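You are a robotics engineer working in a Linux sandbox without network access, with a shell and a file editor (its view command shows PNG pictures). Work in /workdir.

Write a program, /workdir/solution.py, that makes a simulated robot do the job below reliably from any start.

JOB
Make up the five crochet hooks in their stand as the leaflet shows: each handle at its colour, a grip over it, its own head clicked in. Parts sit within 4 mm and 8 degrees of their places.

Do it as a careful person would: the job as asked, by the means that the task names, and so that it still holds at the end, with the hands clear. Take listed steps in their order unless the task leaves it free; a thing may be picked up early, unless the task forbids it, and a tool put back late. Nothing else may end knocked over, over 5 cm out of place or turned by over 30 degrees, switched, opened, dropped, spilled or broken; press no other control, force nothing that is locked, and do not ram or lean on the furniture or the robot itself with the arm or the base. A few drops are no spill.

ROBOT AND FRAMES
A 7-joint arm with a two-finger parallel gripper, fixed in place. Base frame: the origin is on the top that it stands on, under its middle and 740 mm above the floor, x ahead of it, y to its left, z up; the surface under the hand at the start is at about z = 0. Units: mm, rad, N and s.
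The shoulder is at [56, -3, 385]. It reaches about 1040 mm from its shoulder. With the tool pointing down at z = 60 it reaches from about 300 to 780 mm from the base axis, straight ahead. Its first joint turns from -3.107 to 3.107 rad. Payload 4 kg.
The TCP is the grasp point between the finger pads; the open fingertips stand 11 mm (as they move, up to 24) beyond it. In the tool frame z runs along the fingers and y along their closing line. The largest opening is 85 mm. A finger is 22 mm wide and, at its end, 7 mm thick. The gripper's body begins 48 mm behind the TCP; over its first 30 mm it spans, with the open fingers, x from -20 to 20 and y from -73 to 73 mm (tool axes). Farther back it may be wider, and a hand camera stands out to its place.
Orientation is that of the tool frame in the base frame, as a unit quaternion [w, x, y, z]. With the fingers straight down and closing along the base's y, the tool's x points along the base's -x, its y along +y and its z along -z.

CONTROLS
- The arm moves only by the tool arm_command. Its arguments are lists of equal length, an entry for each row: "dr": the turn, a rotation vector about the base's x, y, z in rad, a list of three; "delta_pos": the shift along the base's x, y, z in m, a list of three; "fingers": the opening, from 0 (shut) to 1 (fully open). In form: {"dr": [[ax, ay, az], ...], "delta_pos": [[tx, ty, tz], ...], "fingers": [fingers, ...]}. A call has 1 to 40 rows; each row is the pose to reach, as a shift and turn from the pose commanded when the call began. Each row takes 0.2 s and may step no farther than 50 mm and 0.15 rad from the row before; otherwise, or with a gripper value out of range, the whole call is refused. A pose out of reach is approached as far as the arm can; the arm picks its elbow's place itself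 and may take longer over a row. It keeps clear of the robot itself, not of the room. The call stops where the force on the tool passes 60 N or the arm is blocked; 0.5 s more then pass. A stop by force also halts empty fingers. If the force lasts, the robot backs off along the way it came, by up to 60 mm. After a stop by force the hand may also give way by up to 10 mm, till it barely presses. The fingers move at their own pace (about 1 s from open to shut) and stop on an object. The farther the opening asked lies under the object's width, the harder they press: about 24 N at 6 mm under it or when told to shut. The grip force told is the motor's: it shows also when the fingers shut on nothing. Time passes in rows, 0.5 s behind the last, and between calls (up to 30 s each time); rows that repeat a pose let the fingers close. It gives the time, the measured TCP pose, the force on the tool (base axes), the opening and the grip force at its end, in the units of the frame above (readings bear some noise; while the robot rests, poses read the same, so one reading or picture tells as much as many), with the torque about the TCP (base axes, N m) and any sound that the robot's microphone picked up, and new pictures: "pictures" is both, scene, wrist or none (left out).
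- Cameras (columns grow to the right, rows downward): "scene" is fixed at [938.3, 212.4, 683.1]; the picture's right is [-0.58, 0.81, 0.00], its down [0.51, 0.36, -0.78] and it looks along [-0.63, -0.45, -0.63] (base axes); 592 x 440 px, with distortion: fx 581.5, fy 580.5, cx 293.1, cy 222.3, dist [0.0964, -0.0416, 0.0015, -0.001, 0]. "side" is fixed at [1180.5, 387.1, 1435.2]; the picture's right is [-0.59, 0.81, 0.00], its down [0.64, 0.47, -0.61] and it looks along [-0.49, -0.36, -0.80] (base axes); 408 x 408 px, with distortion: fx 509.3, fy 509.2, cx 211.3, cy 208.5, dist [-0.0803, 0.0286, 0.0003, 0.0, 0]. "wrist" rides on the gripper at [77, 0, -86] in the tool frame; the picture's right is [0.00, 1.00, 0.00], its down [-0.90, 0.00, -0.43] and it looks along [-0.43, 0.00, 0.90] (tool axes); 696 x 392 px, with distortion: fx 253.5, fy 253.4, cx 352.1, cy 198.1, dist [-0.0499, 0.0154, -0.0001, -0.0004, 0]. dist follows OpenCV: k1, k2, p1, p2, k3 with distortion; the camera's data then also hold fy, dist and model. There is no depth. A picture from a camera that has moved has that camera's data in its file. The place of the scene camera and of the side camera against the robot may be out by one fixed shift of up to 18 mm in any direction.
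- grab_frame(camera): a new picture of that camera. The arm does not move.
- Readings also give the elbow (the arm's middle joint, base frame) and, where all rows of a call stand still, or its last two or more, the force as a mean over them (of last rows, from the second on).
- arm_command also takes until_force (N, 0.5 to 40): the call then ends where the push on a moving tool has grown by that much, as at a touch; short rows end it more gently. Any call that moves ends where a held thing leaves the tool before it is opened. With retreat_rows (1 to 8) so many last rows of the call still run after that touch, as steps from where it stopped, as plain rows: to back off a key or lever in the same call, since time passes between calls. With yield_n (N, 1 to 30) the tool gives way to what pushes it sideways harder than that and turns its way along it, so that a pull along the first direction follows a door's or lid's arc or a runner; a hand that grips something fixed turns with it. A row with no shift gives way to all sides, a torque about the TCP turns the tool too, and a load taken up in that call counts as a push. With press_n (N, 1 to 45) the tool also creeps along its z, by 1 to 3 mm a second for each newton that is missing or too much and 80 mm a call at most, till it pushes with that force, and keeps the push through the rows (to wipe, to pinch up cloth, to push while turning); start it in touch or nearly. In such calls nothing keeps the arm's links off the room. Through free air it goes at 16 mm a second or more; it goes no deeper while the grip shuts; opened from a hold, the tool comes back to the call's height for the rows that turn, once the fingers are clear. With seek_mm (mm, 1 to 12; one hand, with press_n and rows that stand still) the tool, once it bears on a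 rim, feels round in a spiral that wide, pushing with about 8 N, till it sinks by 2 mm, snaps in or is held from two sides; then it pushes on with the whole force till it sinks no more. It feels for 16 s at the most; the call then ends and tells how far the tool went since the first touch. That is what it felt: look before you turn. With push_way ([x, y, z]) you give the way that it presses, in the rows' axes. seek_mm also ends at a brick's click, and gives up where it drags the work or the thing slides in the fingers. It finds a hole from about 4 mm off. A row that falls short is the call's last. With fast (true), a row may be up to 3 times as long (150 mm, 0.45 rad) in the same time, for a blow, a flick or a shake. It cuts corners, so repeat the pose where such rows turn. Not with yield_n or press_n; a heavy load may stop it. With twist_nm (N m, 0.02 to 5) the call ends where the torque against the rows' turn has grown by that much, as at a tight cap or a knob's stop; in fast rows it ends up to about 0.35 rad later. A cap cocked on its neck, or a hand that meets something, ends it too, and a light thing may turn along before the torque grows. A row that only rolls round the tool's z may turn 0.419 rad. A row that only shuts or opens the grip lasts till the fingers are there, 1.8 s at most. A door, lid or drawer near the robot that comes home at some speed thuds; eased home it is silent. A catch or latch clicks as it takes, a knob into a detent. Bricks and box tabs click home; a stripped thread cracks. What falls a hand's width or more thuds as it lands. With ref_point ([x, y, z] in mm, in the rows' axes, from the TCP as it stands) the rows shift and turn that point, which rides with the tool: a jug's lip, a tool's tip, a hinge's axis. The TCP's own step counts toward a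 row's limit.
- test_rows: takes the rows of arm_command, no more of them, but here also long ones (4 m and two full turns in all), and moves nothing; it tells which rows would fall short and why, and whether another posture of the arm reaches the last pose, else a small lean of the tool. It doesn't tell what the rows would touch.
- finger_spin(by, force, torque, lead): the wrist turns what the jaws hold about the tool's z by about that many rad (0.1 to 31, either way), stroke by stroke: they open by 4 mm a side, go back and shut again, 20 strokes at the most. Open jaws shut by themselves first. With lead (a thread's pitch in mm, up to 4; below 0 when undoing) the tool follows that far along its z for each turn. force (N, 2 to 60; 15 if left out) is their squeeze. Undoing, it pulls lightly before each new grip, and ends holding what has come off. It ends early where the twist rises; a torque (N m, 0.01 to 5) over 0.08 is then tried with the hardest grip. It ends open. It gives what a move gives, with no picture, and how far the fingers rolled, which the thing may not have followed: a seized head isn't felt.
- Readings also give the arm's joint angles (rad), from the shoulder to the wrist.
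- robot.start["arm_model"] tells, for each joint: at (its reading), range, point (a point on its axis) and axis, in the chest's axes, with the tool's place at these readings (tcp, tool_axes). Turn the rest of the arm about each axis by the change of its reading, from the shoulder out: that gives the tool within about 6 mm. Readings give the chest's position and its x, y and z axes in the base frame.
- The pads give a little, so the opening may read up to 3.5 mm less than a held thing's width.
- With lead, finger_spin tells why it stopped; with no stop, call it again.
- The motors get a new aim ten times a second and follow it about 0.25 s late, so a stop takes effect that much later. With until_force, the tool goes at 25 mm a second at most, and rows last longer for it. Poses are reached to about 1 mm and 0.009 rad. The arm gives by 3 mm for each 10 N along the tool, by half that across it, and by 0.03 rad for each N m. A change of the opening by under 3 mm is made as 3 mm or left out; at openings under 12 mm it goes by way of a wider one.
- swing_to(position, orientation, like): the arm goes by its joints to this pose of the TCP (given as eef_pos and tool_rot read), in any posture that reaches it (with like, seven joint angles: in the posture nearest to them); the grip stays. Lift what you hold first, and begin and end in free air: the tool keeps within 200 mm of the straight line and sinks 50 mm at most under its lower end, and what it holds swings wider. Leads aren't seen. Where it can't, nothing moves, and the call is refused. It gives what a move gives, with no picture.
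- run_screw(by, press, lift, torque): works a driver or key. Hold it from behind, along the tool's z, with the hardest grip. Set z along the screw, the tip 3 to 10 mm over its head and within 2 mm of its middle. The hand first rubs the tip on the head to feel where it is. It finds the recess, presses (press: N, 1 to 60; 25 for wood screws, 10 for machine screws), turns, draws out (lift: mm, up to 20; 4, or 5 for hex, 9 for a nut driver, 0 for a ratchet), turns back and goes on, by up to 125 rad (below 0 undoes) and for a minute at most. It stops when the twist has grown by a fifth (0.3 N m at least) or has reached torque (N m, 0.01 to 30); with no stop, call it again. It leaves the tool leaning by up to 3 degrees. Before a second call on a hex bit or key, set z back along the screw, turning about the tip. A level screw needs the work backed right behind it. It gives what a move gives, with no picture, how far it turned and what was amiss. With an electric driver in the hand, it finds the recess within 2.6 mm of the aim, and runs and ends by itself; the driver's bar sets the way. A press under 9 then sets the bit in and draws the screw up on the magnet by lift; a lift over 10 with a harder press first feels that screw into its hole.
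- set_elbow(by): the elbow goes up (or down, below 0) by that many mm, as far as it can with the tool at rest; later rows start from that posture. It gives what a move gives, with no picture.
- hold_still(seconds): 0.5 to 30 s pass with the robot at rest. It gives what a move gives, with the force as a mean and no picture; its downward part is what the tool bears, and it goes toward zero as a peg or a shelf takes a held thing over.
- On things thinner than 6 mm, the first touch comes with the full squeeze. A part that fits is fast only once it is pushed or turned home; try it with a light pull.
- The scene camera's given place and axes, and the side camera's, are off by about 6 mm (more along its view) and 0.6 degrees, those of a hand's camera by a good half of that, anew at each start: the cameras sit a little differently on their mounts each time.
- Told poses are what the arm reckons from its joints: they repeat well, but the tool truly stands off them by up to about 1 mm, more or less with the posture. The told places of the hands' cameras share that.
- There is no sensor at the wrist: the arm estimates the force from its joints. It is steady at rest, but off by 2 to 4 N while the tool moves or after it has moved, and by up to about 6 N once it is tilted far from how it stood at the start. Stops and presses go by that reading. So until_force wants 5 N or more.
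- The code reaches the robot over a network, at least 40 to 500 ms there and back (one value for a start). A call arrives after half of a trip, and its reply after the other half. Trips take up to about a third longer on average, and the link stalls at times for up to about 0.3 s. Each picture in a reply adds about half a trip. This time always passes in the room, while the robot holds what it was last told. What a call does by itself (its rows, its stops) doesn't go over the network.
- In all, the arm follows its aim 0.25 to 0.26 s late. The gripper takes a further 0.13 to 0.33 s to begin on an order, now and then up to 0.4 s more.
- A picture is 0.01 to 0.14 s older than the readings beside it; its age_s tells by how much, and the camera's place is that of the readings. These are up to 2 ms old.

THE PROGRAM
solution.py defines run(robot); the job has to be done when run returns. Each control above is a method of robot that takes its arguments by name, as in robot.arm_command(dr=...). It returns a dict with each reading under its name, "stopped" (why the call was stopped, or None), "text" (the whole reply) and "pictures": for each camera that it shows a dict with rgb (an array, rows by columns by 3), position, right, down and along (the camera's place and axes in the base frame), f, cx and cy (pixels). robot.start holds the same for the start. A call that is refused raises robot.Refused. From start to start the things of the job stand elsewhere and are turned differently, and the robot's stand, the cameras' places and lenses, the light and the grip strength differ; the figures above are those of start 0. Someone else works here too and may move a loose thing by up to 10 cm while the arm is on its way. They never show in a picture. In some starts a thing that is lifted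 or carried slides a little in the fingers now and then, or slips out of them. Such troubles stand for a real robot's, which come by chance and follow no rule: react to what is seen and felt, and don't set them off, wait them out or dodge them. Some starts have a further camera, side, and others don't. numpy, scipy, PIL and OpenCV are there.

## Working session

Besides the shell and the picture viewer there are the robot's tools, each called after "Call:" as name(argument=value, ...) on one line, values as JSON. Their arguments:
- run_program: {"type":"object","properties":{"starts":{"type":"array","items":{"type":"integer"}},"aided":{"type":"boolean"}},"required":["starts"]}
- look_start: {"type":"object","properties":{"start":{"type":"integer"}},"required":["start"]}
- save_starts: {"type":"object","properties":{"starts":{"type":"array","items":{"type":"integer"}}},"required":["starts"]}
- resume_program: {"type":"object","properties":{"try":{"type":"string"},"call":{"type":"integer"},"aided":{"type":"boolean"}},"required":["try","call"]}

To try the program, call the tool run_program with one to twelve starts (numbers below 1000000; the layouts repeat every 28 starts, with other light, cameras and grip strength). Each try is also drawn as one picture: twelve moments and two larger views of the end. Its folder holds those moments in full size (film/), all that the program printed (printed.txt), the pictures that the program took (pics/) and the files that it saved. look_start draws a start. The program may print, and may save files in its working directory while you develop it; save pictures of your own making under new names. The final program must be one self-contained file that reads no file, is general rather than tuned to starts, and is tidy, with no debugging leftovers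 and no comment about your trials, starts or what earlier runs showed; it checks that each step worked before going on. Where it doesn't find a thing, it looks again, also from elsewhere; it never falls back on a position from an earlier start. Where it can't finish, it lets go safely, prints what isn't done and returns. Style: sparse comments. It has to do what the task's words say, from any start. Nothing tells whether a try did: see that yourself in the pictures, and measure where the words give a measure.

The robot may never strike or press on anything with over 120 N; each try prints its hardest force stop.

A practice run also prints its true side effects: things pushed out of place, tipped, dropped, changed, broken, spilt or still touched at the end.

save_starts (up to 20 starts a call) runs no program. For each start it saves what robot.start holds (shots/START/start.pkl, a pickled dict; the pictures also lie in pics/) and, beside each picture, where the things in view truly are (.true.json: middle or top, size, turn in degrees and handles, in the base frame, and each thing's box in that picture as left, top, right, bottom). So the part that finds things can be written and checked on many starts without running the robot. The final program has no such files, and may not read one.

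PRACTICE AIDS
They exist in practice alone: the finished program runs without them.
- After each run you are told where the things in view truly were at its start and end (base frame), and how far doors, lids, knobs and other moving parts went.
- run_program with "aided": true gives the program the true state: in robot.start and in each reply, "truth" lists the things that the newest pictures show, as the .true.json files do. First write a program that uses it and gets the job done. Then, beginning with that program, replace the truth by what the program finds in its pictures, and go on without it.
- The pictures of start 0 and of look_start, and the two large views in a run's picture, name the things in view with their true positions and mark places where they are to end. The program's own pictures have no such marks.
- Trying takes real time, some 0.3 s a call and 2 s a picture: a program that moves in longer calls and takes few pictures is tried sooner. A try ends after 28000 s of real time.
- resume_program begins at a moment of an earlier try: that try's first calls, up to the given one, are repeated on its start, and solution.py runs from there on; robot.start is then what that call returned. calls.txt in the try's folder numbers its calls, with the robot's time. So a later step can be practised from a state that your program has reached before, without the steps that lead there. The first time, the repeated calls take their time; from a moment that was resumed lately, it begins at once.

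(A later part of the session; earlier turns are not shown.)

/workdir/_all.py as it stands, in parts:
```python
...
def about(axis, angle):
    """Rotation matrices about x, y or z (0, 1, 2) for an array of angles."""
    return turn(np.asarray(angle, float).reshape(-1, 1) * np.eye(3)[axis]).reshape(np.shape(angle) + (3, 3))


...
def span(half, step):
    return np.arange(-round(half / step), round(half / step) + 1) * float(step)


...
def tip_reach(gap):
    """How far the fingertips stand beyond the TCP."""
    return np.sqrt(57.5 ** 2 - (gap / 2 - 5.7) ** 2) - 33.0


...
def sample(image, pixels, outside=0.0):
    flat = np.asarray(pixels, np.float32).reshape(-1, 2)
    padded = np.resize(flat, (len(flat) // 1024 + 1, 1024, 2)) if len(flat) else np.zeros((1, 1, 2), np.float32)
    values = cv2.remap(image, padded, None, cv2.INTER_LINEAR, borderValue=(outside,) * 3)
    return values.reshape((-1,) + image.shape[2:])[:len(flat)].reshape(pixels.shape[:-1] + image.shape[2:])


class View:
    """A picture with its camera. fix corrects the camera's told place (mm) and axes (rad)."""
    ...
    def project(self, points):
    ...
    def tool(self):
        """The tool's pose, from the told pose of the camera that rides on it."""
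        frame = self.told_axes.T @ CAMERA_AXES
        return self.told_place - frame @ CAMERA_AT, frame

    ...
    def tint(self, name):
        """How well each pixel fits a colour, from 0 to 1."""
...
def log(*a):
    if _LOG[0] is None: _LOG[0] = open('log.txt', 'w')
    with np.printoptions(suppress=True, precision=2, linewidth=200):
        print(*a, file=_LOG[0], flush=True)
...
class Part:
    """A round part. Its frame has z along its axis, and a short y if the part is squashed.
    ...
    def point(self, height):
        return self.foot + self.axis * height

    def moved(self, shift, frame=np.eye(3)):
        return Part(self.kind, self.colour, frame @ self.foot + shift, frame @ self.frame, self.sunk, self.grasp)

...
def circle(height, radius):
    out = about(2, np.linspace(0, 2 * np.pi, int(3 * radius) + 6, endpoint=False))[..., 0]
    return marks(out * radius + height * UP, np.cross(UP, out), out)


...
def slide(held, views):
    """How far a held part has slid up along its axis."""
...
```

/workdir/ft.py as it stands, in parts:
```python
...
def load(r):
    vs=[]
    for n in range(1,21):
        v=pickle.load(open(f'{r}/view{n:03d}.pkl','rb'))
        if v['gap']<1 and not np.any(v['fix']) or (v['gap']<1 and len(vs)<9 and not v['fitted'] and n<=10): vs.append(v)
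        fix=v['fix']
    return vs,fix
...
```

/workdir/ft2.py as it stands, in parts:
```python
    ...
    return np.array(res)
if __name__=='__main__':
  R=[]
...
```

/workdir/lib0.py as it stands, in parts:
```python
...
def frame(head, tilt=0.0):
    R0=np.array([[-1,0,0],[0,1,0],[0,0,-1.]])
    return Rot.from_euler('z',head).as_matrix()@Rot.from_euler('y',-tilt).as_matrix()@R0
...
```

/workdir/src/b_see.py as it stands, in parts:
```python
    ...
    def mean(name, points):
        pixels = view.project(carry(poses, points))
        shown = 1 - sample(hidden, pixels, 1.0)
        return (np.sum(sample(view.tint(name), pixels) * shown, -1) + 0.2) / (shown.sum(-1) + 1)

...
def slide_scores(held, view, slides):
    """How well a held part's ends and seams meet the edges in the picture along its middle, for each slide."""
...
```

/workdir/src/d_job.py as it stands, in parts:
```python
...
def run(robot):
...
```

```bash
cd /workdir && for r in 039_start106 039_start97; do echo == $r; n=$(grep -n "does not show" runs/$r/log.txt | head -1 | cut -d: -f1); sed -n "$((n-62)),$((n+45))p" runs/$r/log.txt | grep -vE "^   \.|^search|^stand l|^check" | tr -s ' ' | cut -c1-140 | tr '\n' '|' | sed 's/|VIEW/ V/g' | tr '|' '\n'; done
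```

```text
== 039_start106
VIEW 38 V 39
fallen 0.75 rested 0.73 [ 299.89 -533.25 8.12] [ 0.46 -0.89 -0. ]
examine the red handle share 0.73 score 0.73 [ 299.86 -533.22 8.01] [ 0.46 -0.89 -0. ]
missing []
GRASP the red handle [ 299.86 -533.22 8.01] cost 9.05 tilt -24 opening 45 V 40
close_in the red handle score 0.88 share 0.91 [ 0.14 -0.23 0.04] [ 26.09 -51.01] V 41
close_in the red handle score 0.96 share 0.86 [-0. 0.05 0.04] [ 25.99 -51.06]
closed 11.5 29.4 V 42 V 43
slide -10.0 1.68 against 0.28
ENTER handle lag -0.2
HOME handle short -1.6 V 44
close_in the red handle score 0.00 share 0.00 [0. 0. 0.] [0. 0.]
FITTED handle 1 None
TROUBLE the red handle does not show in its place V 45 V 46 V 47 V 48 V 49 V 50 V 51 V 52
fallen 0.73 rested 0.72 [ 121.6 -525.97 8.04] [-0.58 0.81 0.01]
== 039_start97
VIEW 71 V 72
fallen 0.71 rested 0.70 [ 96.38 -410.26 10.23] [ 0.59 -0.8 0.04]
examine a grip share 0.70 score 0.70 [ 96.36 -410.15 10.69] [ 0.6 -0.8 0. ]
missing []
GRASP a grip [ 96.36 -410.15 10.69] cost 6.78 tilt 54 opening 44 V 73
close_in a grip score 0.86 share 0.85 [-0.37 -0.39 0.06] [-33.89 46.2 ] V 74
close_in a grip score 0.83 share 0.81 [ 0.17 -0.16 0.09] [-33.86 46.22]
closed 20.4 5.6
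detour [-2.16 0.36 0.04 2.24 1.92 -1.05 -0.63] [-1.54 0.6 0.02 2.04 0.73 0.33 -0.72] [-1.51 0.83 -0. 1.04 -0.45 1.7 -0.8 ] V 75 V 76
slide 0.75 1.49 against 1.49
close_in the blue handle score 0.97 share 0.72 [ 0.6 -0.32 -0. ] [-0.09 0.19]
handle top at [ 0.55 -0.22 39.7 ]
ENTER grip lag -0.1 V 77
slide 0.75 1.49 against 1.49
HOME grip short -2.1 V 78
close_in a grip score 0.33 share 0.19 [-5.85 1.89 -0. ] [ 0. -0.]
FITTED grip 2 None
TROUBLE a grip does not show in its place V 79 V 80 V 81 V 82 V 83 V 84 V 85 V 86
```

```bash
cd /workdir && python3 - <<'EOF'
import pickle,numpy as np,cv2,mk
from PIL import Image
A=mk.load(); ims=[]
for r,n in (('039_start106',42),('039_start106',43),('039_start106',44),('039_start97',76),('039_start97',77),('039_start97',78)):
    v=pickle.load(open(f'runs/{r}/view{n:03d}.pkl','rb')); im=np.asarray(v['pic']['rgb'],np.uint8)
    view=A.View(v['pic'],v['fix'],v['gap']); s=2; x0,y0=246,120
    im=cv2.resize((255*(im[y0:y0+260,x0:x0+212]/255)**0.7).astype(np.uint8),None,fx=s,fy=s,interpolation=cv2.INTER_CUBIC)
    if v['held']:
        part=A.Part(*v['held']).moved(*view.tool()); print(n,np.round(v['held'][2],1),np.round(v['held'][3][:,2],2),v['gap'])
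        for h,rad in part.profile:
            t=np.linspace(0,2*np.pi,12,endpoint=False)
            for p in view.project(part.point(h)+rad*(np.cos(t)[:,None]*part.frame[:,0]+np.sin(t)[:,None]*part.frame[:,1])):
                q=(p-(x0,y0)+0.5)*s-0.5; cv2.circle(im,tuple(np.round(q*16).astype(int).tolist()),14,(0,255,255),-1,cv2.LINE_AA,4)
    ims.append(im)
Image.fromarray(np.vstack([np.hstack(ims[:3]),np.hstack(ims[3:])])).save('v/m.png')
EOF
for r in 039_start106:42 039_start97:75; do n=$(grep -n "^VIEW ${r#*:}$" runs/${r%:*}/log.txt | cut -d: -f1); sed -n "$((n-10)),$((n+20))p" runs/${r%:*}/log.txt | grep -E "^   \." | sed -E "s/\{[^}]*\}//g; s/ +/ /g; s/ q \[.*//" | cut -c1-130; echo; done
```

```text
42 [-57.2  -0.   47.3] [ 0.92  0.   -0.4 ] 10.8
43 [-57.2  -0.   47.3] [ 0.92  0.   -0.4 ] 10.8
76 [10.2  0.  38.1] [-0.58 -0.   -0.81] 19.6
77 [10.2  0.  38.1] [-0.58  0.   -0.81] 19.6
 . 337.7 move [ 312. -547.6 28.4] -> [311.9, -547.3, 27.9] F [1.3, 0.5, 1.2] gap 45.2
 . 339.4 move [ 312. -547.6 28.4] -> [313.7, -545.7, 28.5] F [4.0, 1.8, 1.1] gap 11.5
 . 340.7 move [ 312. -547.6 28.4] -> [313.8, -545.6, 28.5] F [4.1, 1.8, 1.1] gap 11.5
 . 342.3 move [ 312. -547.6 53.4] -> [313.7, -545.6, 52.2] F [2.8, 1.5, -1.5] gap 11.2
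 . 343.6 move [ 312. -547.6 148.4] -> [312.4, -547.7, 148.9] F [1.2, 0.6, -1.0] gap 10.8
 . 344.8 move [ 312. -547.6 193.4] -> [312.1, -547.6, 192.8] F [2.0, 0.1, -0.3] gap 10.8
 . 355.7 swing [ 210.3 -509.6 196.4] [-0.77 1.12 -0. 1.35 1.01 1.48 -2.53] -> [210.0, -509.8, 196.2] F [3.7, 1.6, 0.0] gap 10.8
 . 357.0 move [ 210.3 -509.6 196.4] -> [210.2, -509.9, 196.4] F [3.7, 1.6, 0.0] gap 10.8
 . 360.5 move [ 210.3 -509.6 141.4] -> [210.0, -509.5, 141.6] F [3.3, 1.9, 0.6] gap 10.8
 . 361.6 move [ 223.5 -503.6 141.4] -> [223.1, -503.6, 140.8] F [1.7, 1.5, 0.4] gap 10.8
 . 363.8 move [ 223.5 -503.6 110.4] -> [223.5, -503.2, 110.8] F [3.4, 1.7, 0.5] gap 10.8
 . 366.1 move [ 223.5 -503.6 99.4] -> [223.3, -503.6, 99.2] F [2.7, 1.8, 0.6] gap 10.8
 . 369.2 move [ 223.5 -503.6 81.4] -> [223.5, -503.6, 81.8] F [2.3, 1.2, 1.1] gap 10.8
 . 370.1 move [ 223.5 -503.6 82.3] -> [223.7, -503.5, 82.3] F [2.6, 1.5, 0.0] gap 10.8
 . 371.6 move [ 223.5 -503.6 82.3] -> [223.9, -503.5, 82.4] F [2.5, 1.5, 0.1] gap 22.0
 . 372.9 move [ 223.5 -503.6 102.3] -> [223.5, -503.3, 102.4] F [2.3, 2.0, -1.0] gap 22.0
 . 374.4 move [ 223.5 -503.6 152.3] -> [223.6, -503.3, 152.0] F [2.0, 1.2, 0.7] gap 22.0
 . 376.6 move [ 223.5 -503.6 260. ] -> [223.5, -503.7, 260.1] F [2.3, 1.5, 0.1] gap 22.0

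 . 678.9 move [ 82.7 -400. 234.8] -> [82.6, -399.1, 234.5] F [2.4, 0.7, -2.8] gap 19.6
 . 680.1 move [ 82.7 -400. 279.8] -> [83.0, -399.6, 280.2] F [1.2, 1.0, -2.4] gap 19.6
 . 681.4 move [ 82.7 -400. 324.8] -> [82.6, -400.0, 325.3] F [1.3, 0.0, -2.5] gap 19.6
 . 684.4 swing [ 5.6 -525.4 245.8] [-1.85 0.48 0.03 2.14 1.32 -0.36 -0.67] -> [5.4, -525.5, 245.4] F [-0.2, 0.4, -0.5] gap 19.6
 . 687.4 swing [ 0.9 -466.3 166. ] [-1.54 0.6 0.02 2.04 0.73 0.33 -0.72] -> [0.8, -466.5, 165.7] F [-2.2, -0.8, -1.9] gap 19.6
 . 690.4 swing [ 45. -483.1 199.9] [-1.52 0.71 0.02 1.54 0.13 1.02 -0.75] -> [45.5, -483.0, 200.4] F [-1.6, 2.2, -2.3] gap 19.6
 . 693.4 swing [ 222.7 -482.9 324.8] [-1.51 0.83 -0. 1.04 -0.45 1.7 -0.8 ] -> [222.8, -482.8, 325.0] F [-0.5, 1.9, -1.5] gap 19.6
 . 695.0 move [ 222.7 -482.9 178.9] -> [222.6, -482.4, 178.1] F [-1.7, 1.9, -0.1] gap 19.6
 . 696.4 move [ 222.7 -482.9 178.9] -> [222.8, -482.5, 178.6] F [-1.4, 2.2, -0.8] gap 19.6
 . 698.6 move [ 222.7 -482.9 158.9] -> [223.0, -482.6, 158.8] F [-1.5, 1.8, -1.3] gap 19.6
 . 700.0 move [ 224.2 -482.4 158.9] -> [224.0, -482.8, 158.8] F [-2.5, 1.2, -1.0] gap 19.6
 . 701.7 move [ 224.2 -482.4 139.9] -> [223.8, -482.0, 139.9] F [-1.0, 0.9, -1.4] gap 19.6
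 . 704.3 move [ 224.2 -482.4 127.9] -> [223.8, -482.5, 127.8] F [-0.7, 0.6, -1.4] gap 19.6
 . 705.7 move [ 224.2 -482.4 127.9] -> [223.8, -482.6, 128.0] F [-0.7, 0.6, -1.4] gap 19.6
 . 708.4 move [ 224.2 -482.4 93.2] -> [224.1, -482.1, 109.2] stopped in row 10: the held thing left the tool; the commanded pose i
 . 711.5 move [ 224.2 -482.4 93.2] -> [224.3, -482.6, 93.1] F [-2.0, 0.7, -0.4] gap 18.5
 . 712.5 move [ 224.2 -482.4 93.6] -> [224.3, -482.6, 93.2] F [-2.1, 0.7, -0.5] gap 18.5
 . 713.9 move [ 224.2 -482.4 93.6] -> [224.3, -482.4, 93.3] F [-1.5, 0.4, 0.2] gap 32.6
 . 715.3 move [ 224.2 -482.4 113.6] -> [224.4, -482.1, 114.2] F [-1.4, 1.8, -1.4] gap 32.6
```

View /workdir/v/m.png

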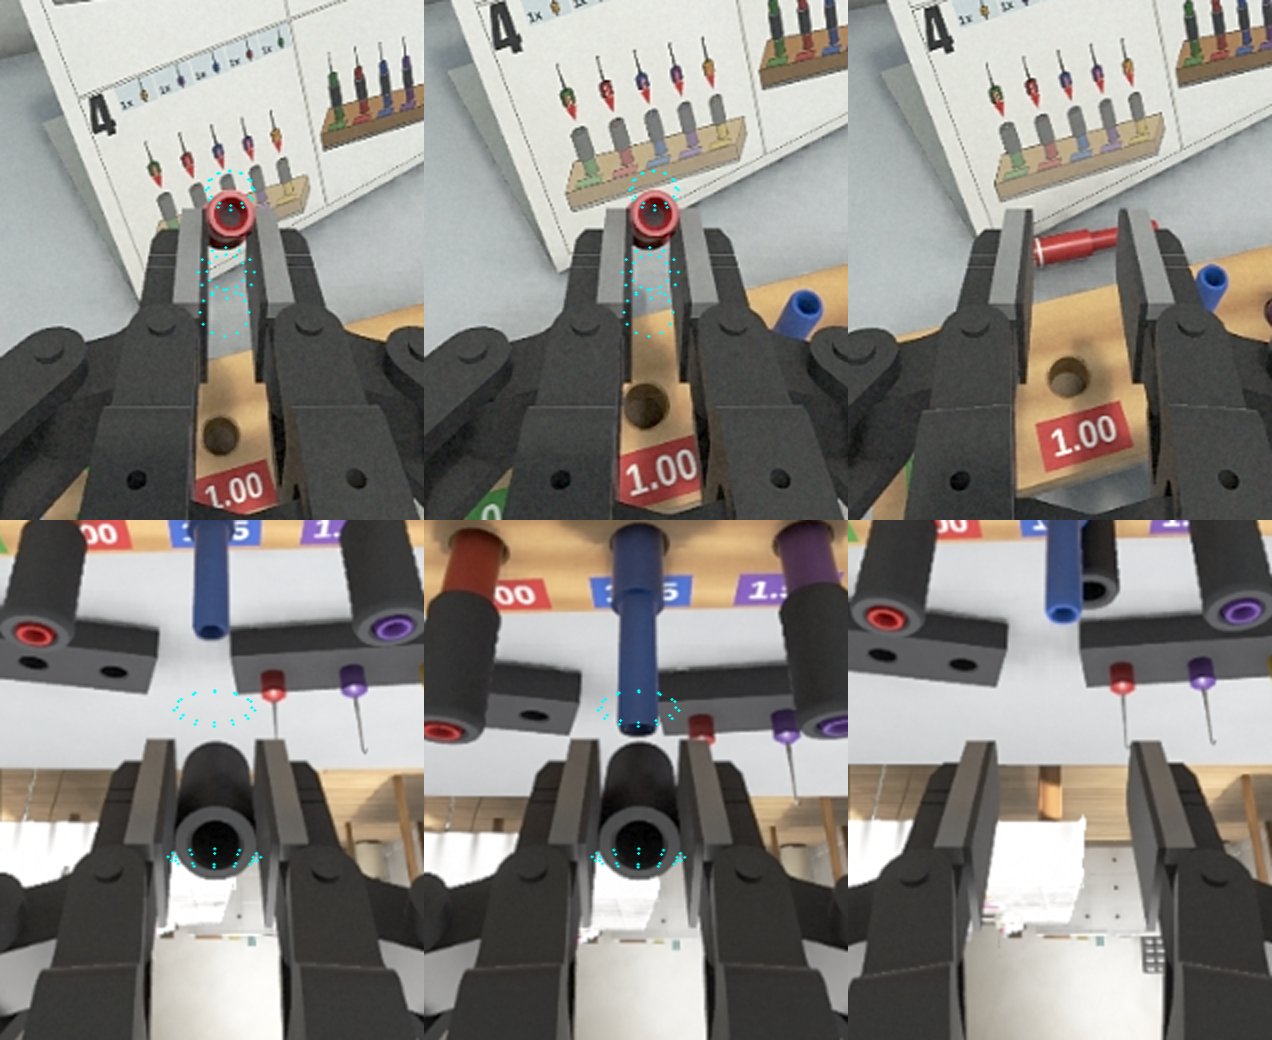

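```bash
cd /workdir
cat > ly.py <<'EOF'
import sys,glob,re,numpy as np
out=[];norm=[]
for r in sorted(sum((glob.glob('/workdir/runs/'+g) for g in sys.argv[1:]),[])):
    cur=None;lv=0
    try: L=open(r+'/log.txt').readlines()
    except: continue
    for l in L:
        w=l.split()
        if not w: continue
        if w[0]=='VIEW': lv=int(w[1])
        if w[0]=='GRASP':
            m=re.match(r'GRASP (?:the \w+|a) (\w+) +(\d*) *\[([^\]]*)\] cost (\S+) tilt (\S+) opening (\S+)',l)
            cur=None
            if m:
                z=float(m[3].split()[2]); ly=abs(z-dict(handle=58,grip=19.5,head=29.5)[m[1]])>2.5
                cur=dict(r=r.split('/')[-1],k=m[1],z=z,t=m[5],o=int(m[6]),e=[],s=[],ly=ly); (out if ly else norm).append(cur)
        if not cur: continue
        if w[0]=='slide':
            if not cur['s']: cur['e'].append('v%d S%s(%s/%s)'%(lv,w[1],w[2],w[4]))
            cur['s'].append(float(w[2]))
        if w[0]=='MISS': cur['e'].append('M')
        if w[0]=='ASIDE': cur['e'].append('ASIDE'); cur=None
        elif w[0]=='FITTED' and '[' in l: cur['e'].append('OK'); cur=None
        elif w[0]=='TROUBLE': cur['e'].append('T:'+' '.join(w[-4:])); cur=None
for c in sorted(out,key=lambda c:(c['k'],c['o'])):
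    if c['s']: print(c['r'].replace('_start',':'),c['k'],'z%.0f t%s o%d'%(c['z'],c['t'],c['o']),' '.join(c['e']))
for k in ('handle','grip','head'):
    s=[c['s'][0] for c in norm if c['k']==k and c['s']]; print(k,len(s),np.percentile(s,[0,1,5,50]).round(2))
EOF
python3 ly.py '02[2-9]_*' '03[0-9]_*'
```

```text
023:62 grip z11 t-30 o38 v88 S1.25(2.12/2.09) OK
026:15 grip z11 t-36 o38 v155 S1.5(1.98/1.53) OK
026:15 grip z11 t54 o38 v177 S0.75(2.24/2.24) OK
026:15 grip z11 t-24 o38 v213 S-3.0(1.66/0.73) M OK
026:27 grip z11 t-42 o38 v160 S1.0(1.76/1.76) T:show in its place
027:15 grip z11 t-30 o38 v159 S-1.0(2.86/2.86) OK
027:15 grip z11 t54 o38 v205 S-3.5(1.59/1.17) OK
028:66 grip z11 t-12 o38 v78 S3.0(2.54/1.55) OK
028:66 grip z11 t-36 o38 v90 S0.5(2.16/2.16) OK
036:1016 grip z11 t-12 o38 v70 S-1.0(2.91/2.91) OK
037:92 grip z11 t-24 o38 v80 S0.5(2.83/2.83) OK
039:95 grip z11 t-36 o38 v72 S0.0(2.22/2.22) OK
039:96 grip z11 t-36 o38 v74 S1.0(2.15/2.15) OK
039:97 grip z53 t-18 o38 v90 S0.5(1.47/1.47) OK
028:70 grip z11 t54 o44 v72 S0.5(2.10/2.10) OK
039:97 grip z11 t54 o44 v76 S0.75(1.49/1.49) T:show in its place
023:62 grip z11 t18 o56 v75 S-1.75(1.45/0.64) T:not in the hand
029:86 grip z11 t66 o56 v82 S-6.75(1.57/0.00) M OK
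025:2 handle z8 t-18 o18 v169 S1.75(3.52/3.14) OK
025:2 handle z8 t-36 o18 v206 S1.25(3.34/3.10) T:show in its place
026:15 handle z8 t-42 o18 v71 S-2.75(1.50/1.28) OK
026:27 handle z8 t-24 o18 v90 S0.25(3.52/3.52) OK
027:15 handle z8 t42 o18 v45 S1.5(2.41/1.50) M M M M M M M OK
027:15 handle z8 t-24 o18 v102 S0.25(1.77/1.77) OK
039:106 handle z8 t-12 o18 v56 S-0.25(2.44/2.44) OK
025:2 handle z8 t-36 o27 v35 S-2.5(2.22/1.84) OK
025:2 handle z8 t-42 o27 v68 S0.0(2.95/2.95) OK
026:15 handle z8 t-36 o27 v50 S1.75(3.27/2.76) OK
026:27 handle z8 t-24 o27 v122 S0.5(3.36/3.36) M OK
027:15 handle z52 t-0 o27 v24 S-0.25(2.35/2.35) OK
027:15 handle z8 t-36 o27 v123 S0.5(3.31/3.31) M OK
027:27 handle z8 t-36 o27 v51 S1.25(3.54/3.48) OK
039:101 handle z55 t-0 o27 v20 S1.5(3.46/3.09) OK
037:92 handle z8 t-6 o33 v47 S0.25(2.92/2.92) OK
029:86 handle z20 t12 o45 v43 S-3.75(2.88/1.10) OK
039:106 handle z8 t-24 o45 v43 S-10.0(1.68/0.28) T:show in its place
026:27 head z8 t-42 o23 v241 S0.5(3.49/3.49) OK
026:27 head z8 t-42 o23 v305 S0.5(2.57/2.57) OK
027:15 head z8 t-36 o23 v356 S0.25(2.01/2.01) OK
027:15 head z8 t-36 o23 v377 S0.25(1.92/1.92) OK
025:2 head z8 t-42 o32 v279 S-2.0(2.43/2.32) OK
025:2 head z8 t-6 o32 v328 S0.25(3.63/3.63) OK
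025:2 head z8 t-42 o32 v369 S1.25(2.13/2.02) OK
026:15 head z8 t-36 o32 v264 S0.5(3.37/3.37) OK
026:15 head z8 t-30 o32 v285 S0.0(2.33/2.33) OK
026:15 head z8 t54 o32 v312 S0.25(2.40/2.40) OK
026:27 head z8 t-36 o32 v276 S0.0(2.24/2.24) OK
027:15 head z8 t54 o32 v404 S0.5(2.69/2.69) OK
027:27 head z8 t-42 o32 v200 S2.25(2.64/2.40) OK
027:27 head z8 t-36 o32 v226 S0.25(1.98/1.98) OK
029:83 head z8 t54 o32 v142 S0.25(2.62/2.62) OK
039:97 head z8 t-42 o32 v144 S2.75(2.22/1.58) M M M M OK
025:2 head z8 t-42 o38 v310 S1.0(1.74/1.74) M M M T:has not clicked in
handle 368 [1.53 1.64 1.88 2.68]
grip 358 [0.5  0.75 1.36 2.44]
head 358 [1.66 1.77 2.04 2.9 ]
```

```bash
cd /workdir && sed -n 183,262p src/b_see.py; cat > pv.py <<'EOF'
import sys,glob,re,pickle,subprocess,numpy as np,mk
A=mk.load(); A.log=lambda *a:None
def V(r,n): return pickle.load(open(f'runs/{r}/view{n:03d}.pkl','rb'))
def pivoted(held,a):
    c=np.array([0,0,A.tip_reach(held.width)-A.PAD]); R=A.about(1,a)
    return held.moved(c-R@c,R)
def table(r,n):
    vs=[V(r,n-1),V(r,n)]; held=A.Part(*vs[1]['held']); views=[A.View(v['pic'],v['fix'],v['gap']) for v in vs]
    sl=A.span(12,0.25); pv=A.span(0.8,0.025)
    S=np.array([np.mean([A.slide_scores(pivoted(held,a),w,sl) for w in views],0) for a in pv])
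    return held,sl,pv,S
if __name__=='__main__':
  for l in subprocess.run("python3 ly.py '02[2-9]_*' '03[0-9]_*'",shell=True,capture_output=True,text=True).stdout.split('\n'):
    m=re.match(r'(\d+):(\d+) (\w+) z(\d+) .* v(\d+)',l)
    if not m or int(m[4])>45: continue
    try: held,sl,pv,S=table(f'{m[1]}_start{m[2]}',int(m[5]))
    except Exception as e: print(l,e); continue
    T=S-0.04*abs(sl)-0.3*abs(pv)[:,None]
    i,j=np.unravel_index(T.argmax(),T.shape); near=T[abs(pv)<0.11].max()
    if T[i,j]-near>0.15 or 'T:' in l or 'M' in l: print(l,'-> pivot %.0f slide %.1f score %.2f gain %.2f'%(np.degrees(pv[i]),sl[j],S[i,j],T[i,j]-near))
EOF
python3 pv.py
```

```text
SHAPES = dict(
    handle=dict(profile=[(18.3, 8), (46, 8), (46.3, 5.5), (85, 5.5), (85.8, 4.9)], bore=3.75, seams=(2.7, 46),
                grasps=(64, 34, 16, 2, 84)),
    grip=dict(profile=[(0, 9.9), (0.8, 10.7), (38.2, 10.7), (39, 9.9)], bore=6.3, seams=(), grasps=(22, 37)),
    head=dict(profile=[(11.8, 7.8), (27.3, 7.8), (33, 1.5)], bore=0, seams=(27,), grasps=(19.5, 31, 8, 52)),
)
# Each part as plain cylinders (from, to, radius), with the head's pin and wire.
BULK = dict(handle=[(0, 46, 8), (46, 86, 5.5)], grip=[(0, 39, 10.8)], head=[(0, 12, 3), (12, 31, 8), (31, 68, 1.5)])


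class Part:
    """A round part. Its frame has z along its axis, and a short y if the part is squashed.

    Under the height `sunk` it is hidden in what it stands in. `grasp` numbers the place by which it is taken.
    """

    def __init__(self, kind, colour, foot, frame=np.eye(3), sunk=-1.0, grasp=0):
        self.kind, self.colour, self.foot, self.frame, self.sunk = kind, colour, np.array(foot, float), frame, sunk
        self.profile, self.bore = np.array(SHAPES[kind]["profile"], float), SHAPES[kind]["bore"]
        self.axis, self.top, self.radius = frame[:, 2], self.profile[-1, 0], self.profile[:, 1].max()
        self.shown = max(sunk, self.profile[0, 0]), self.profile[self.profile[:, 1] > 4][-1, 0]
        self.centre = np.mean(self.shown)
        self.middle, self.stands = self.point(self.centre), self.axis[2] > 0.9
        self.grasp, self.grasp_height = grasp, SHAPES[kind]["grasps"][grasp]
        self.width = 2 * max(radius for low, high, radius in BULK[kind] if low - 9 < self.grasp_height < high + 9)

    def __str__(self):
        return "a grip" if self.kind == "grip" else f"the {self.colour} {self.kind}"

    def point(self, height):
        return self.foot + self.axis * height

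    def moved(self, shift, frame=np.eye(3)):
        return Part(self.kind, self.colour, frame @ self.foot + shift, frame @ self.frame, self.sunk, self.grasp)

    def taken_by(self, grasp):
        return Part(self.kind, self.colour, self.foot, self.frame, self.sunk, grasp)

    def solids(self):
        return [self.placed(np.concatenate([circle(h, radius)[::2, 0] for h in (max(low, self.sunk), high)]))
                for low, high, radius in BULK[self.kind]]

    def balls(self):
        return np.array([(*self.point(h), radius) for low, high, radius in BULK[self.kind]
                         for h in np.linspace(low, high, int((high - low) / 10) + 2)])

    def posts(self):
        if self.axis[2] > 0.98:
            return [(*self.point(high)[:2], radius, self.point(high)[2]) for _, high, radius in BULK[self.kind]]
        return [(x, y, radius, z + radius) for x, y, z, radius in self.balls()]

    def nudged(self, x):
        """The part shifted by x[:3] and turned by x[3:] about its middle, all in its own axes."""
        spin = turn(self.frame @ (x[3], x[4], 0))
        return self.moved(self.middle + self.frame @ x[:3] - spin @ self.middle, spin)

    def pointing(self, axis):
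        """The part turned about its middle to lie along an axis."""
        return Part(self.kind, self.colour, self.middle - self.centre * axis, upright(axis))

    def placed(self, points):
        return points @ self.frame.T + self.foot

    def covers(self, points, eye):
        """Whether the lines of sight through points pass through the part; all in its own axes."""
        line = points[:, None] + unit(points - eye)[:, None] * (span(9.5, 0.1) * abs(span(9.5, 0.1)))[:, None]
        radius = np.interp(line[..., 2], *self.profile.T, left=0, right=0) * (line[..., 2] > self.sunk)
        return (np.hypot(line[..., 0], line[..., 1]) < radius).any(1)

    def outline(self, view):
        """The marks of its silhouette in a picture, in its own axes."""
        eye = np.linalg.solve(self.frame, view.place - self.foot)
        toward, found = np.arctan2(eye[1], eye[0]), []
        for (h0, r0), (h1, r1) in zip(self.profile, self.profile[1:]):
            if h1 - h0 > 2:
                slope, heights = (r1 - r0) / (h1 - h0), np.arange(h0 + 1, h1, 2.0)[:, None]
                touch = (r0 + slope * (eye[2] - h0)) / max(np.hypot(*eye[:2]), 1e-6)
                for side in (-1, 1) if abs(touch) < 1 else ():
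                    out = about(2, toward + side * np.arccos(touch))[:, 0]
                    found.append(marks(out * (r0 + slope * (heights - h0)) + heights * UP, UP + slope * out, out))
026:15 grip z11 t-24 o38 v213 S-3.0(1.66/0.73) M OK -> pivot 3 slide -5.5 score 1.81 gain 0.00
026:27 grip z11 t-42 o38 v160 S1.0(1.76/1.76) T:show in its place -> pivot 23 slide -7.0 score 2.80 gain 0.01
028:66 grip z11 t-12 o38 v78 S3.0(2.54/1.55) OK -> pivot 7 slide -0.2 score 2.77 gain 0.30
039:97 grip z11 t54 o44 v76 S0.75(1.49/1.49) T:show in its place -> pivot 0 slide 0.8 score 1.49 gain 0.00
023:62 grip z11 t18 o56 v75 S-1.75(1.45/0.64) T:not in the hand -> pivot 37 slide -3.2 score 2.81 gain 1.08
029:86 grip z11 t66 o56 v82 S-6.75(1.57/0.00) M OK -> pivot 16 slide -4.0 score 1.74 gain 0.02
025:2 handle z8 t-36 o18 v206 S1.25(3.34/3.10) T:show in its place -> pivot 0 slide 1.2 score 3.34 gain 0.00
027:15 handle z8 t42 o18 v45 S1.5(2.41/1.50) M M M M M M M OK -> pivot 1 slide 1.5 score 2.84 gain 0.00
027:15 handle z8 t-24 o18 v102 S0.25(1.77/1.77) OK -> pivot -14 slide -4.0 score 2.40 gain 0.19
039:106 handle z8 t-12 o18 v56 S-0.25(2.44/2.44) OK -> pivot -10 slide -1.8 score 2.90 gain 0.35
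025:2 handle z8 t-36 o27 v35 S-2.5(2.22/1.84) OK -> pivot -13 slide -4.8 score 2.89 gain 0.51
026:27 handle z8 t-24 o27 v122 S0.5(3.36/3.36) M OK -> pivot 0 slide 0.5 score 3.36 gain 0.00
027:15 handle z8 t-36 o27 v123 S0.5(3.31/3.31) M OK -> pivot 0 slide 0.5 score 3.31 gain 0.00
039:106 handle z8 t-24 o45 v43 S-10.0(1.68/0.28) T:show in its place -> pivot 24 slide 3.8 score 1.90 gain 0.15
026:27 head z8 t-42 o23 v305 S0.5(2.57/2.57) OK -> pivot 13 slide -0.8 score 3.68 gain 1.02
027:15 head z8 t-36 o23 v356 S0.25(2.01/2.01) OK -> pivot 21 slide -6.5 score 3.66 gain 0.93
027:15 head z8 t-36 o23 v377 S0.25(1.92/1.92) OK -> pivot 16 slide -2.8 score 3.47 gain 0.89
025:2 head z8 t-42 o32 v279 S-2.0(2.43/2.32) OK -> pivot 9 slide -2.2 score 3.32 gain 0.43
025:2 head z8 t-42 o32 v369 S1.25(2.13/2.02) OK -> pivot 19 slide -4.5 score 3.28 gain 0.92
026:15 head z8 t-30 o32 v285 S0.0(2.33/2.33) OK -> pivot 26 slide -11.5 score 3.09 gain 0.16
026:15 head z8 t54 o32 v312 S0.25(2.40/2.40) OK -> pivot 29 slide 2.0 score 3.03 gain 0.22
026:27 head z8 t-36 o32 v276 S0.0(2.24/2.24) OK -> pivot 17 slide -3.8 score 3.57 gain 0.94
027:15 head z8 t54 o32 v404 S0.5(2.69/2.69) OK -> pivot 26 slide 2.0 score 3.35 gain 0.46
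027:27 head z8 t-42 o32 v200 S2.25(2.64/2.40) OK -> pivot 20 slide -3.0 score 3.45 gain 1.18
027:27 head z8 t-36 o32 v226 S0.25(1.98/1.98) OK -> pivot 19 slide -3.0 score 3.66 gain 1.35
039:97 head z8 t-42 o32 v144 S2.75(2.22/1.58) M M M M OK -> pivot 1 slide 2.8 score 2.26 gain 0.00
025:2 head z8 t-42 o38 v310 S1.0(1.74/1.74) M M M T:has not clicked in -> pivot 14 slide 5.0 score 3.64 gain 0.58
```

```bash
cd /workdir && cat > pv2.py <<'EOF'
import sys,glob,re,pickle,subprocess,numpy as np,mk
A=mk.load(); A.log=lambda *a:None
def V(r,n): return pickle.load(open(f'runs/{r}/view{n:03d}.pkl','rb'))
def filled(held,view):
    part=held.moved(*view.tool())
    hs=np.linspace(part.shown[0],part.shown[1],20)
    rad=np.interp(hs,*part.profile.T)[:,None]
    pts=np.concatenate([part.point(hs[:,None])+s*rad*part.frame[:,0] for s in (-1,1)])
    px=view.project(pts); lo,hi=px[px[:,1].argmin()],px[px[:,1].argmax()]
    line=np.linspace(lo,hi,40)[2:-2]
    t=np.max([A.sample(view.tint(part.colour),line+(d,0)) for d in (-6,-3,3,6)],0)
    return np.mean(t>0.15)
if __name__=='__main__':
  rows=[]
  for l in subprocess.run("python3 ly.py '02[2-9]_*' '03[0-9]_*'",shell=True,capture_output=True,text=True).stdout.split('\n'):
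    m=re.match(r'(\d+):(\d+) (\w+) z(\d+) .* v(\d+)',l)
    if not m or int(m[4])>45: continue
    r,n=f'{m[1]}_start{m[2]}',int(m[5]); vs=[V(r,n-1),V(r,n)]; held=A.Part(*vs[1]['held']); views=[A.View(v['pic'],v['fix'],v['gap']) for v in vs]
    held=held.moved(A.slide(held,views)*held.axis)
    rows.append((np.mean([filled(held,w) for w in views]),l,f'{r}:{n}'))
  for f,l,t in sorted(rows):
    if f<0.93 or 'T:' in l or 'M' in l: print('%.2f'%f,l)
EOF
python3 pv2.py; python3 sv.py 026_start27:160 023_start62:75 029_start86:82 025_start2:206 025_start2:310 039_start97:144 027_start15:45 026_start15:213
```

```text
0.40 039:106 handle z8 t-24 o45 v43 S-10.0(1.68/0.28) T:show in its place
0.65 026:15 handle z8 t-42 o18 v71 S-2.75(1.50/1.28) OK
0.72 039:97 grip z11 t54 o44 v76 S0.75(1.49/1.49) T:show in its place
0.83 025:2 handle z8 t-36 o18 v206 S1.25(3.34/3.10) T:show in its place
0.83 025:2 handle z8 t-36 o27 v35 S-2.5(2.22/1.84) OK
0.83 027:27 head z8 t-36 o32 v226 S0.25(1.98/1.98) OK
0.86 029:86 grip z11 t66 o56 v82 S-6.75(1.57/0.00) M OK
0.92 023:62 grip z11 t18 o56 v75 S-1.75(1.45/0.64) T:not in the hand
0.94 025:2 head z8 t-42 o38 v310 S1.0(1.74/1.74) M M M T:has not clicked in
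0.94 026:27 grip z11 t-42 o38 v160 S1.0(1.76/1.76) T:show in its place
0.97 027:15 handle z8 t-36 o27 v123 S0.5(3.31/3.31) M OK
1.00 026:15 grip z11 t-24 o38 v213 S-3.0(1.66/0.73) M OK
1.00 026:27 handle z8 t-24 o27 v122 S0.5(3.36/3.36) M OK
1.00 027:15 handle z8 t42 o18 v45 S1.5(2.41/1.50) M M M M M M M OK
1.00 039:97 head z8 t-42 o32 v144 S2.75(2.22/1.58) M M M M OK
```

View /workdir/v/m.png

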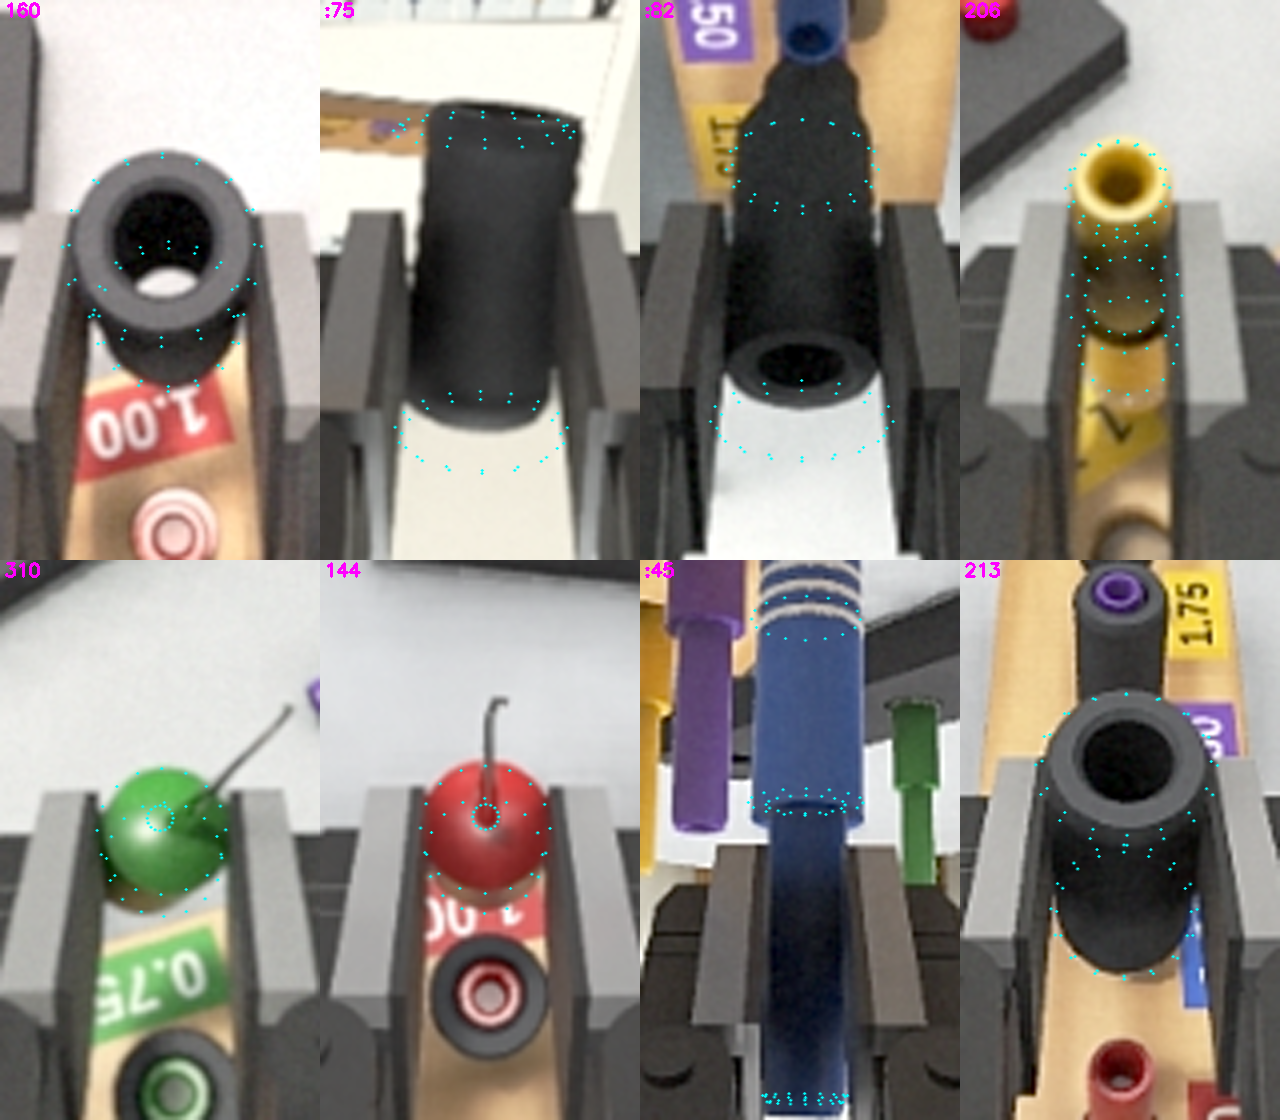

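```bash
cd /workdir && cat > pv3.py <<'EOF'
import sys,glob,re,pickle,numpy as np,mk
A=mk.load(); A.log=lambda *a:None
def V(r,n): return pickle.load(open(f'{r}/view{n:03d}.pkl','rb'))
def filled(held,view):
    part=held.moved(*view.tool())
    rims=np.concatenate([part.point(part.profile[:,:1])+side*part.profile[:,1:]*part.frame[:,0] for side in (-1,1)])
    pixels=view.project(rims); line=np.linspace(*pixels[np.argsort(pixels[:,1])[[0,-1]]],40)[2:-2]
    t=np.max([A.sample(view.tint(part.colour),line+(d,0)) for d in (-6,-3,3,6)],0)
    return np.mean(t>0.15)
rows=[]
for r in sorted(sum((glob.glob('runs/'+g) for g in ('02[2-9]_*','03[0-9]_*')),[])):
    new=False
    try: L=open(r+'/log.txt').readlines()
    except: continue
    for l in L:
        w=l.split()
        if w[:1]==['VIEW']: lv=int(w[1])
        if w[:1]==['GRASP']: new=True; z=float(l.split('[')[1].split(']')[0].split()[2])
        if w[:1]==['slide'] and new:
            new=False
            try: vs=[V(r,lv-1),V(r,lv)]
            except: continue
            held=A.Part(*vs[1]['held']); views=[A.View(v['pic'],v['fix'],v['gap']) for v in vs]
            s=float(w[1]) if float(w[2])>max(float(w[4])+0.45+0.03*abs(float(w[1])),1.7) else 0
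            held=held.moved(s*held.axis)
            rows.append((np.mean([filled(held,w) for w in views]),held.kind,held.colour,r[5:],lv,z))
for k in ('handle','grip','head'): print(k,np.percentile([r[0] for r in rows if r[1]==k],[0,1,5,25,50]).round(2))
for r in sorted(rows)[:16]: print('%.2f'%r[0],*r[1:])
EOF
time python3 pv3.py
```

```text
handle [0.4  0.85 0.96 1.   1.  ]
grip [0.51 0.8  1.   1.   1.  ]
head [0.78 0.82 0.87 0.92 0.96]
0.40 handle red 039_start106 43 8.01
0.51 grip black 023_start62 56 19.5
0.67 handle blue 026_start15 71 8.0
0.68 grip black 037_start92 74 19.5
0.69 grip black 036_start1016 64 19.5
0.72 grip black 039_start97 76 10.69
0.78 head yellow 028_start73 78 29.55
0.78 head yellow 029_start78 78 29.55
0.81 head yellow 029_start89 78 29.55
0.82 grip black 037_start90 64 19.5
0.82 grip black 037_start90 70 19.5
0.82 handle yellow 039_start98 18 58.05
0.82 head yellow 023_start60 78 29.55
0.82 head yellow 029_start82 78 29.55
0.82 head yellow 036_start88 80 29.55
0.82 head yellow 039_start101 80 29.55
real	1m28.806s
user	1m12.599s
sys	0m13.894s
```

```bash
cd /workdir && for r in 025_start2:206 026_start27:160 023_start62:75; do n=$(grep -n "^VIEW ${r#*:}$" runs/${r%:*}/log.txt | cut -d: -f1); echo $r; sed -n "$((n+1)),$((n+22))p" runs/${r%:*}/log.txt | awk '{print} /TROUBLE/{exit}' | grep -vE "^stand|^VIEW" | sed -E "s/\{[^}]*\}//g; s/ +/ /g; s/ q \[.*//; s/ \. [0-9.]+ move \[[^]]*\] ->//" | cut -c1-110; echo; done
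```

```text
025_start2:206
slide 1.25 3.34 against 3.10
 [40.5, -412.2, 132.7] F [1.9, 1.1, -0.2] gap 10.8
 [40.9, -412.1, 114.1] F [2.9, 0.8, 0.1] gap 10.8
 [40.1, -412.7, 102.8] F [1.0, 0.5, 0.3] gap 10.8
ENTER handle lag -0.2
 [40.0, -412.5, 86.7] F [1.5, 2.6, 4.1] gap 10.8
HOME handle short -0.3
 [40.2, -412.5, 86.8] F [0.6, 2.6, 1.0] gap 10.8
 [40.1, -412.5, 86.8] F [1.6, 1.7, 0.3] gap 21.6
 [40.3, -412.1, 107.5] F [1.6, 1.4, 0.1] gap 21.6
 [41.5, -412.2, 157.5] F [2.7, 1.4, 0.6] gap 21.6
close_in the yellow handle score 0.28 share 0.24 [ 0.08 2.31 -0. ] [-0.07 -0.32]
FITTED handle 4 None
TROUBLE the yellow handle does not show in its place

026_start27:160
slide 1.0 1.76 against 1.76
close_in the red handle score 0.90 share 0.36 [ 0.5 -0.89 0. ] [-0.01 0.01]
handle top at [ 0.49 -0.88 39.7 ]
 [454.0, -296.2, 156.3] F [1.5, 2.9, 1.3] gap 20.1
 [453.7, -296.7, 136.8] F [0.6, 0.3, 2.3] gap 20.1
 [453.9, -296.7, 125.8] F [0.5, 0.5, 2.5] gap 20.1
ENTER grip lag 0.4
 [454.0, -296.8, 125.8] F [0.4, 0.5, 2.5] gap 20.1
slide -8.0 2.04 against 1.33
 [454.5, -297.0, 92.4] F [0.3, 2.5, 5.8] gap 21.1
HOME grip short -0.3
 [454.3, -296.9, 92.9] F [1.2, 1.5, 1.7] gap 21.1
 [454.3, -296.9, 92.8] F [1.1, 1.4, 1.7] gap 32.6
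 [454.4, -296.8, 112.6] F [0.3, 1.4, 0.2] gap 32.6
 [454.3, -296.7, 163.2] F [-1.2, -0.3, 2.6] gap 32.6
close_in a grip score 0.12 share 0.35 [ 0.88 -0.26 -0. ] [0. 0.]
FITTED grip 1 None
TROUBLE a grip does not show in its place

023_start62:75
slide -1.75 1.45 against 0.64
close_in the red handle score 0.96 share 0.88 [2.67 0.42 0.26] [-0.16 0.26]
handle top at [ 2.58 0.56 39.96]
 [755.4, 300.4, 149.7] F [0.0, -3.4, 3.2] gap 19.2
 [755.6, 300.7, 130.1] F [-0.2, -2.5, 3.0] gap 19.2
 [755.9, 300.9, 118.5] F [-0.2, -2.5, 2.9] gap 17.7
ENTER grip lag -0.1
 [755.9, 300.9, 118.7] F [-0.1, -2.4, 3.1] gap 17.7
TROUBLE a grip is not in the hand
```

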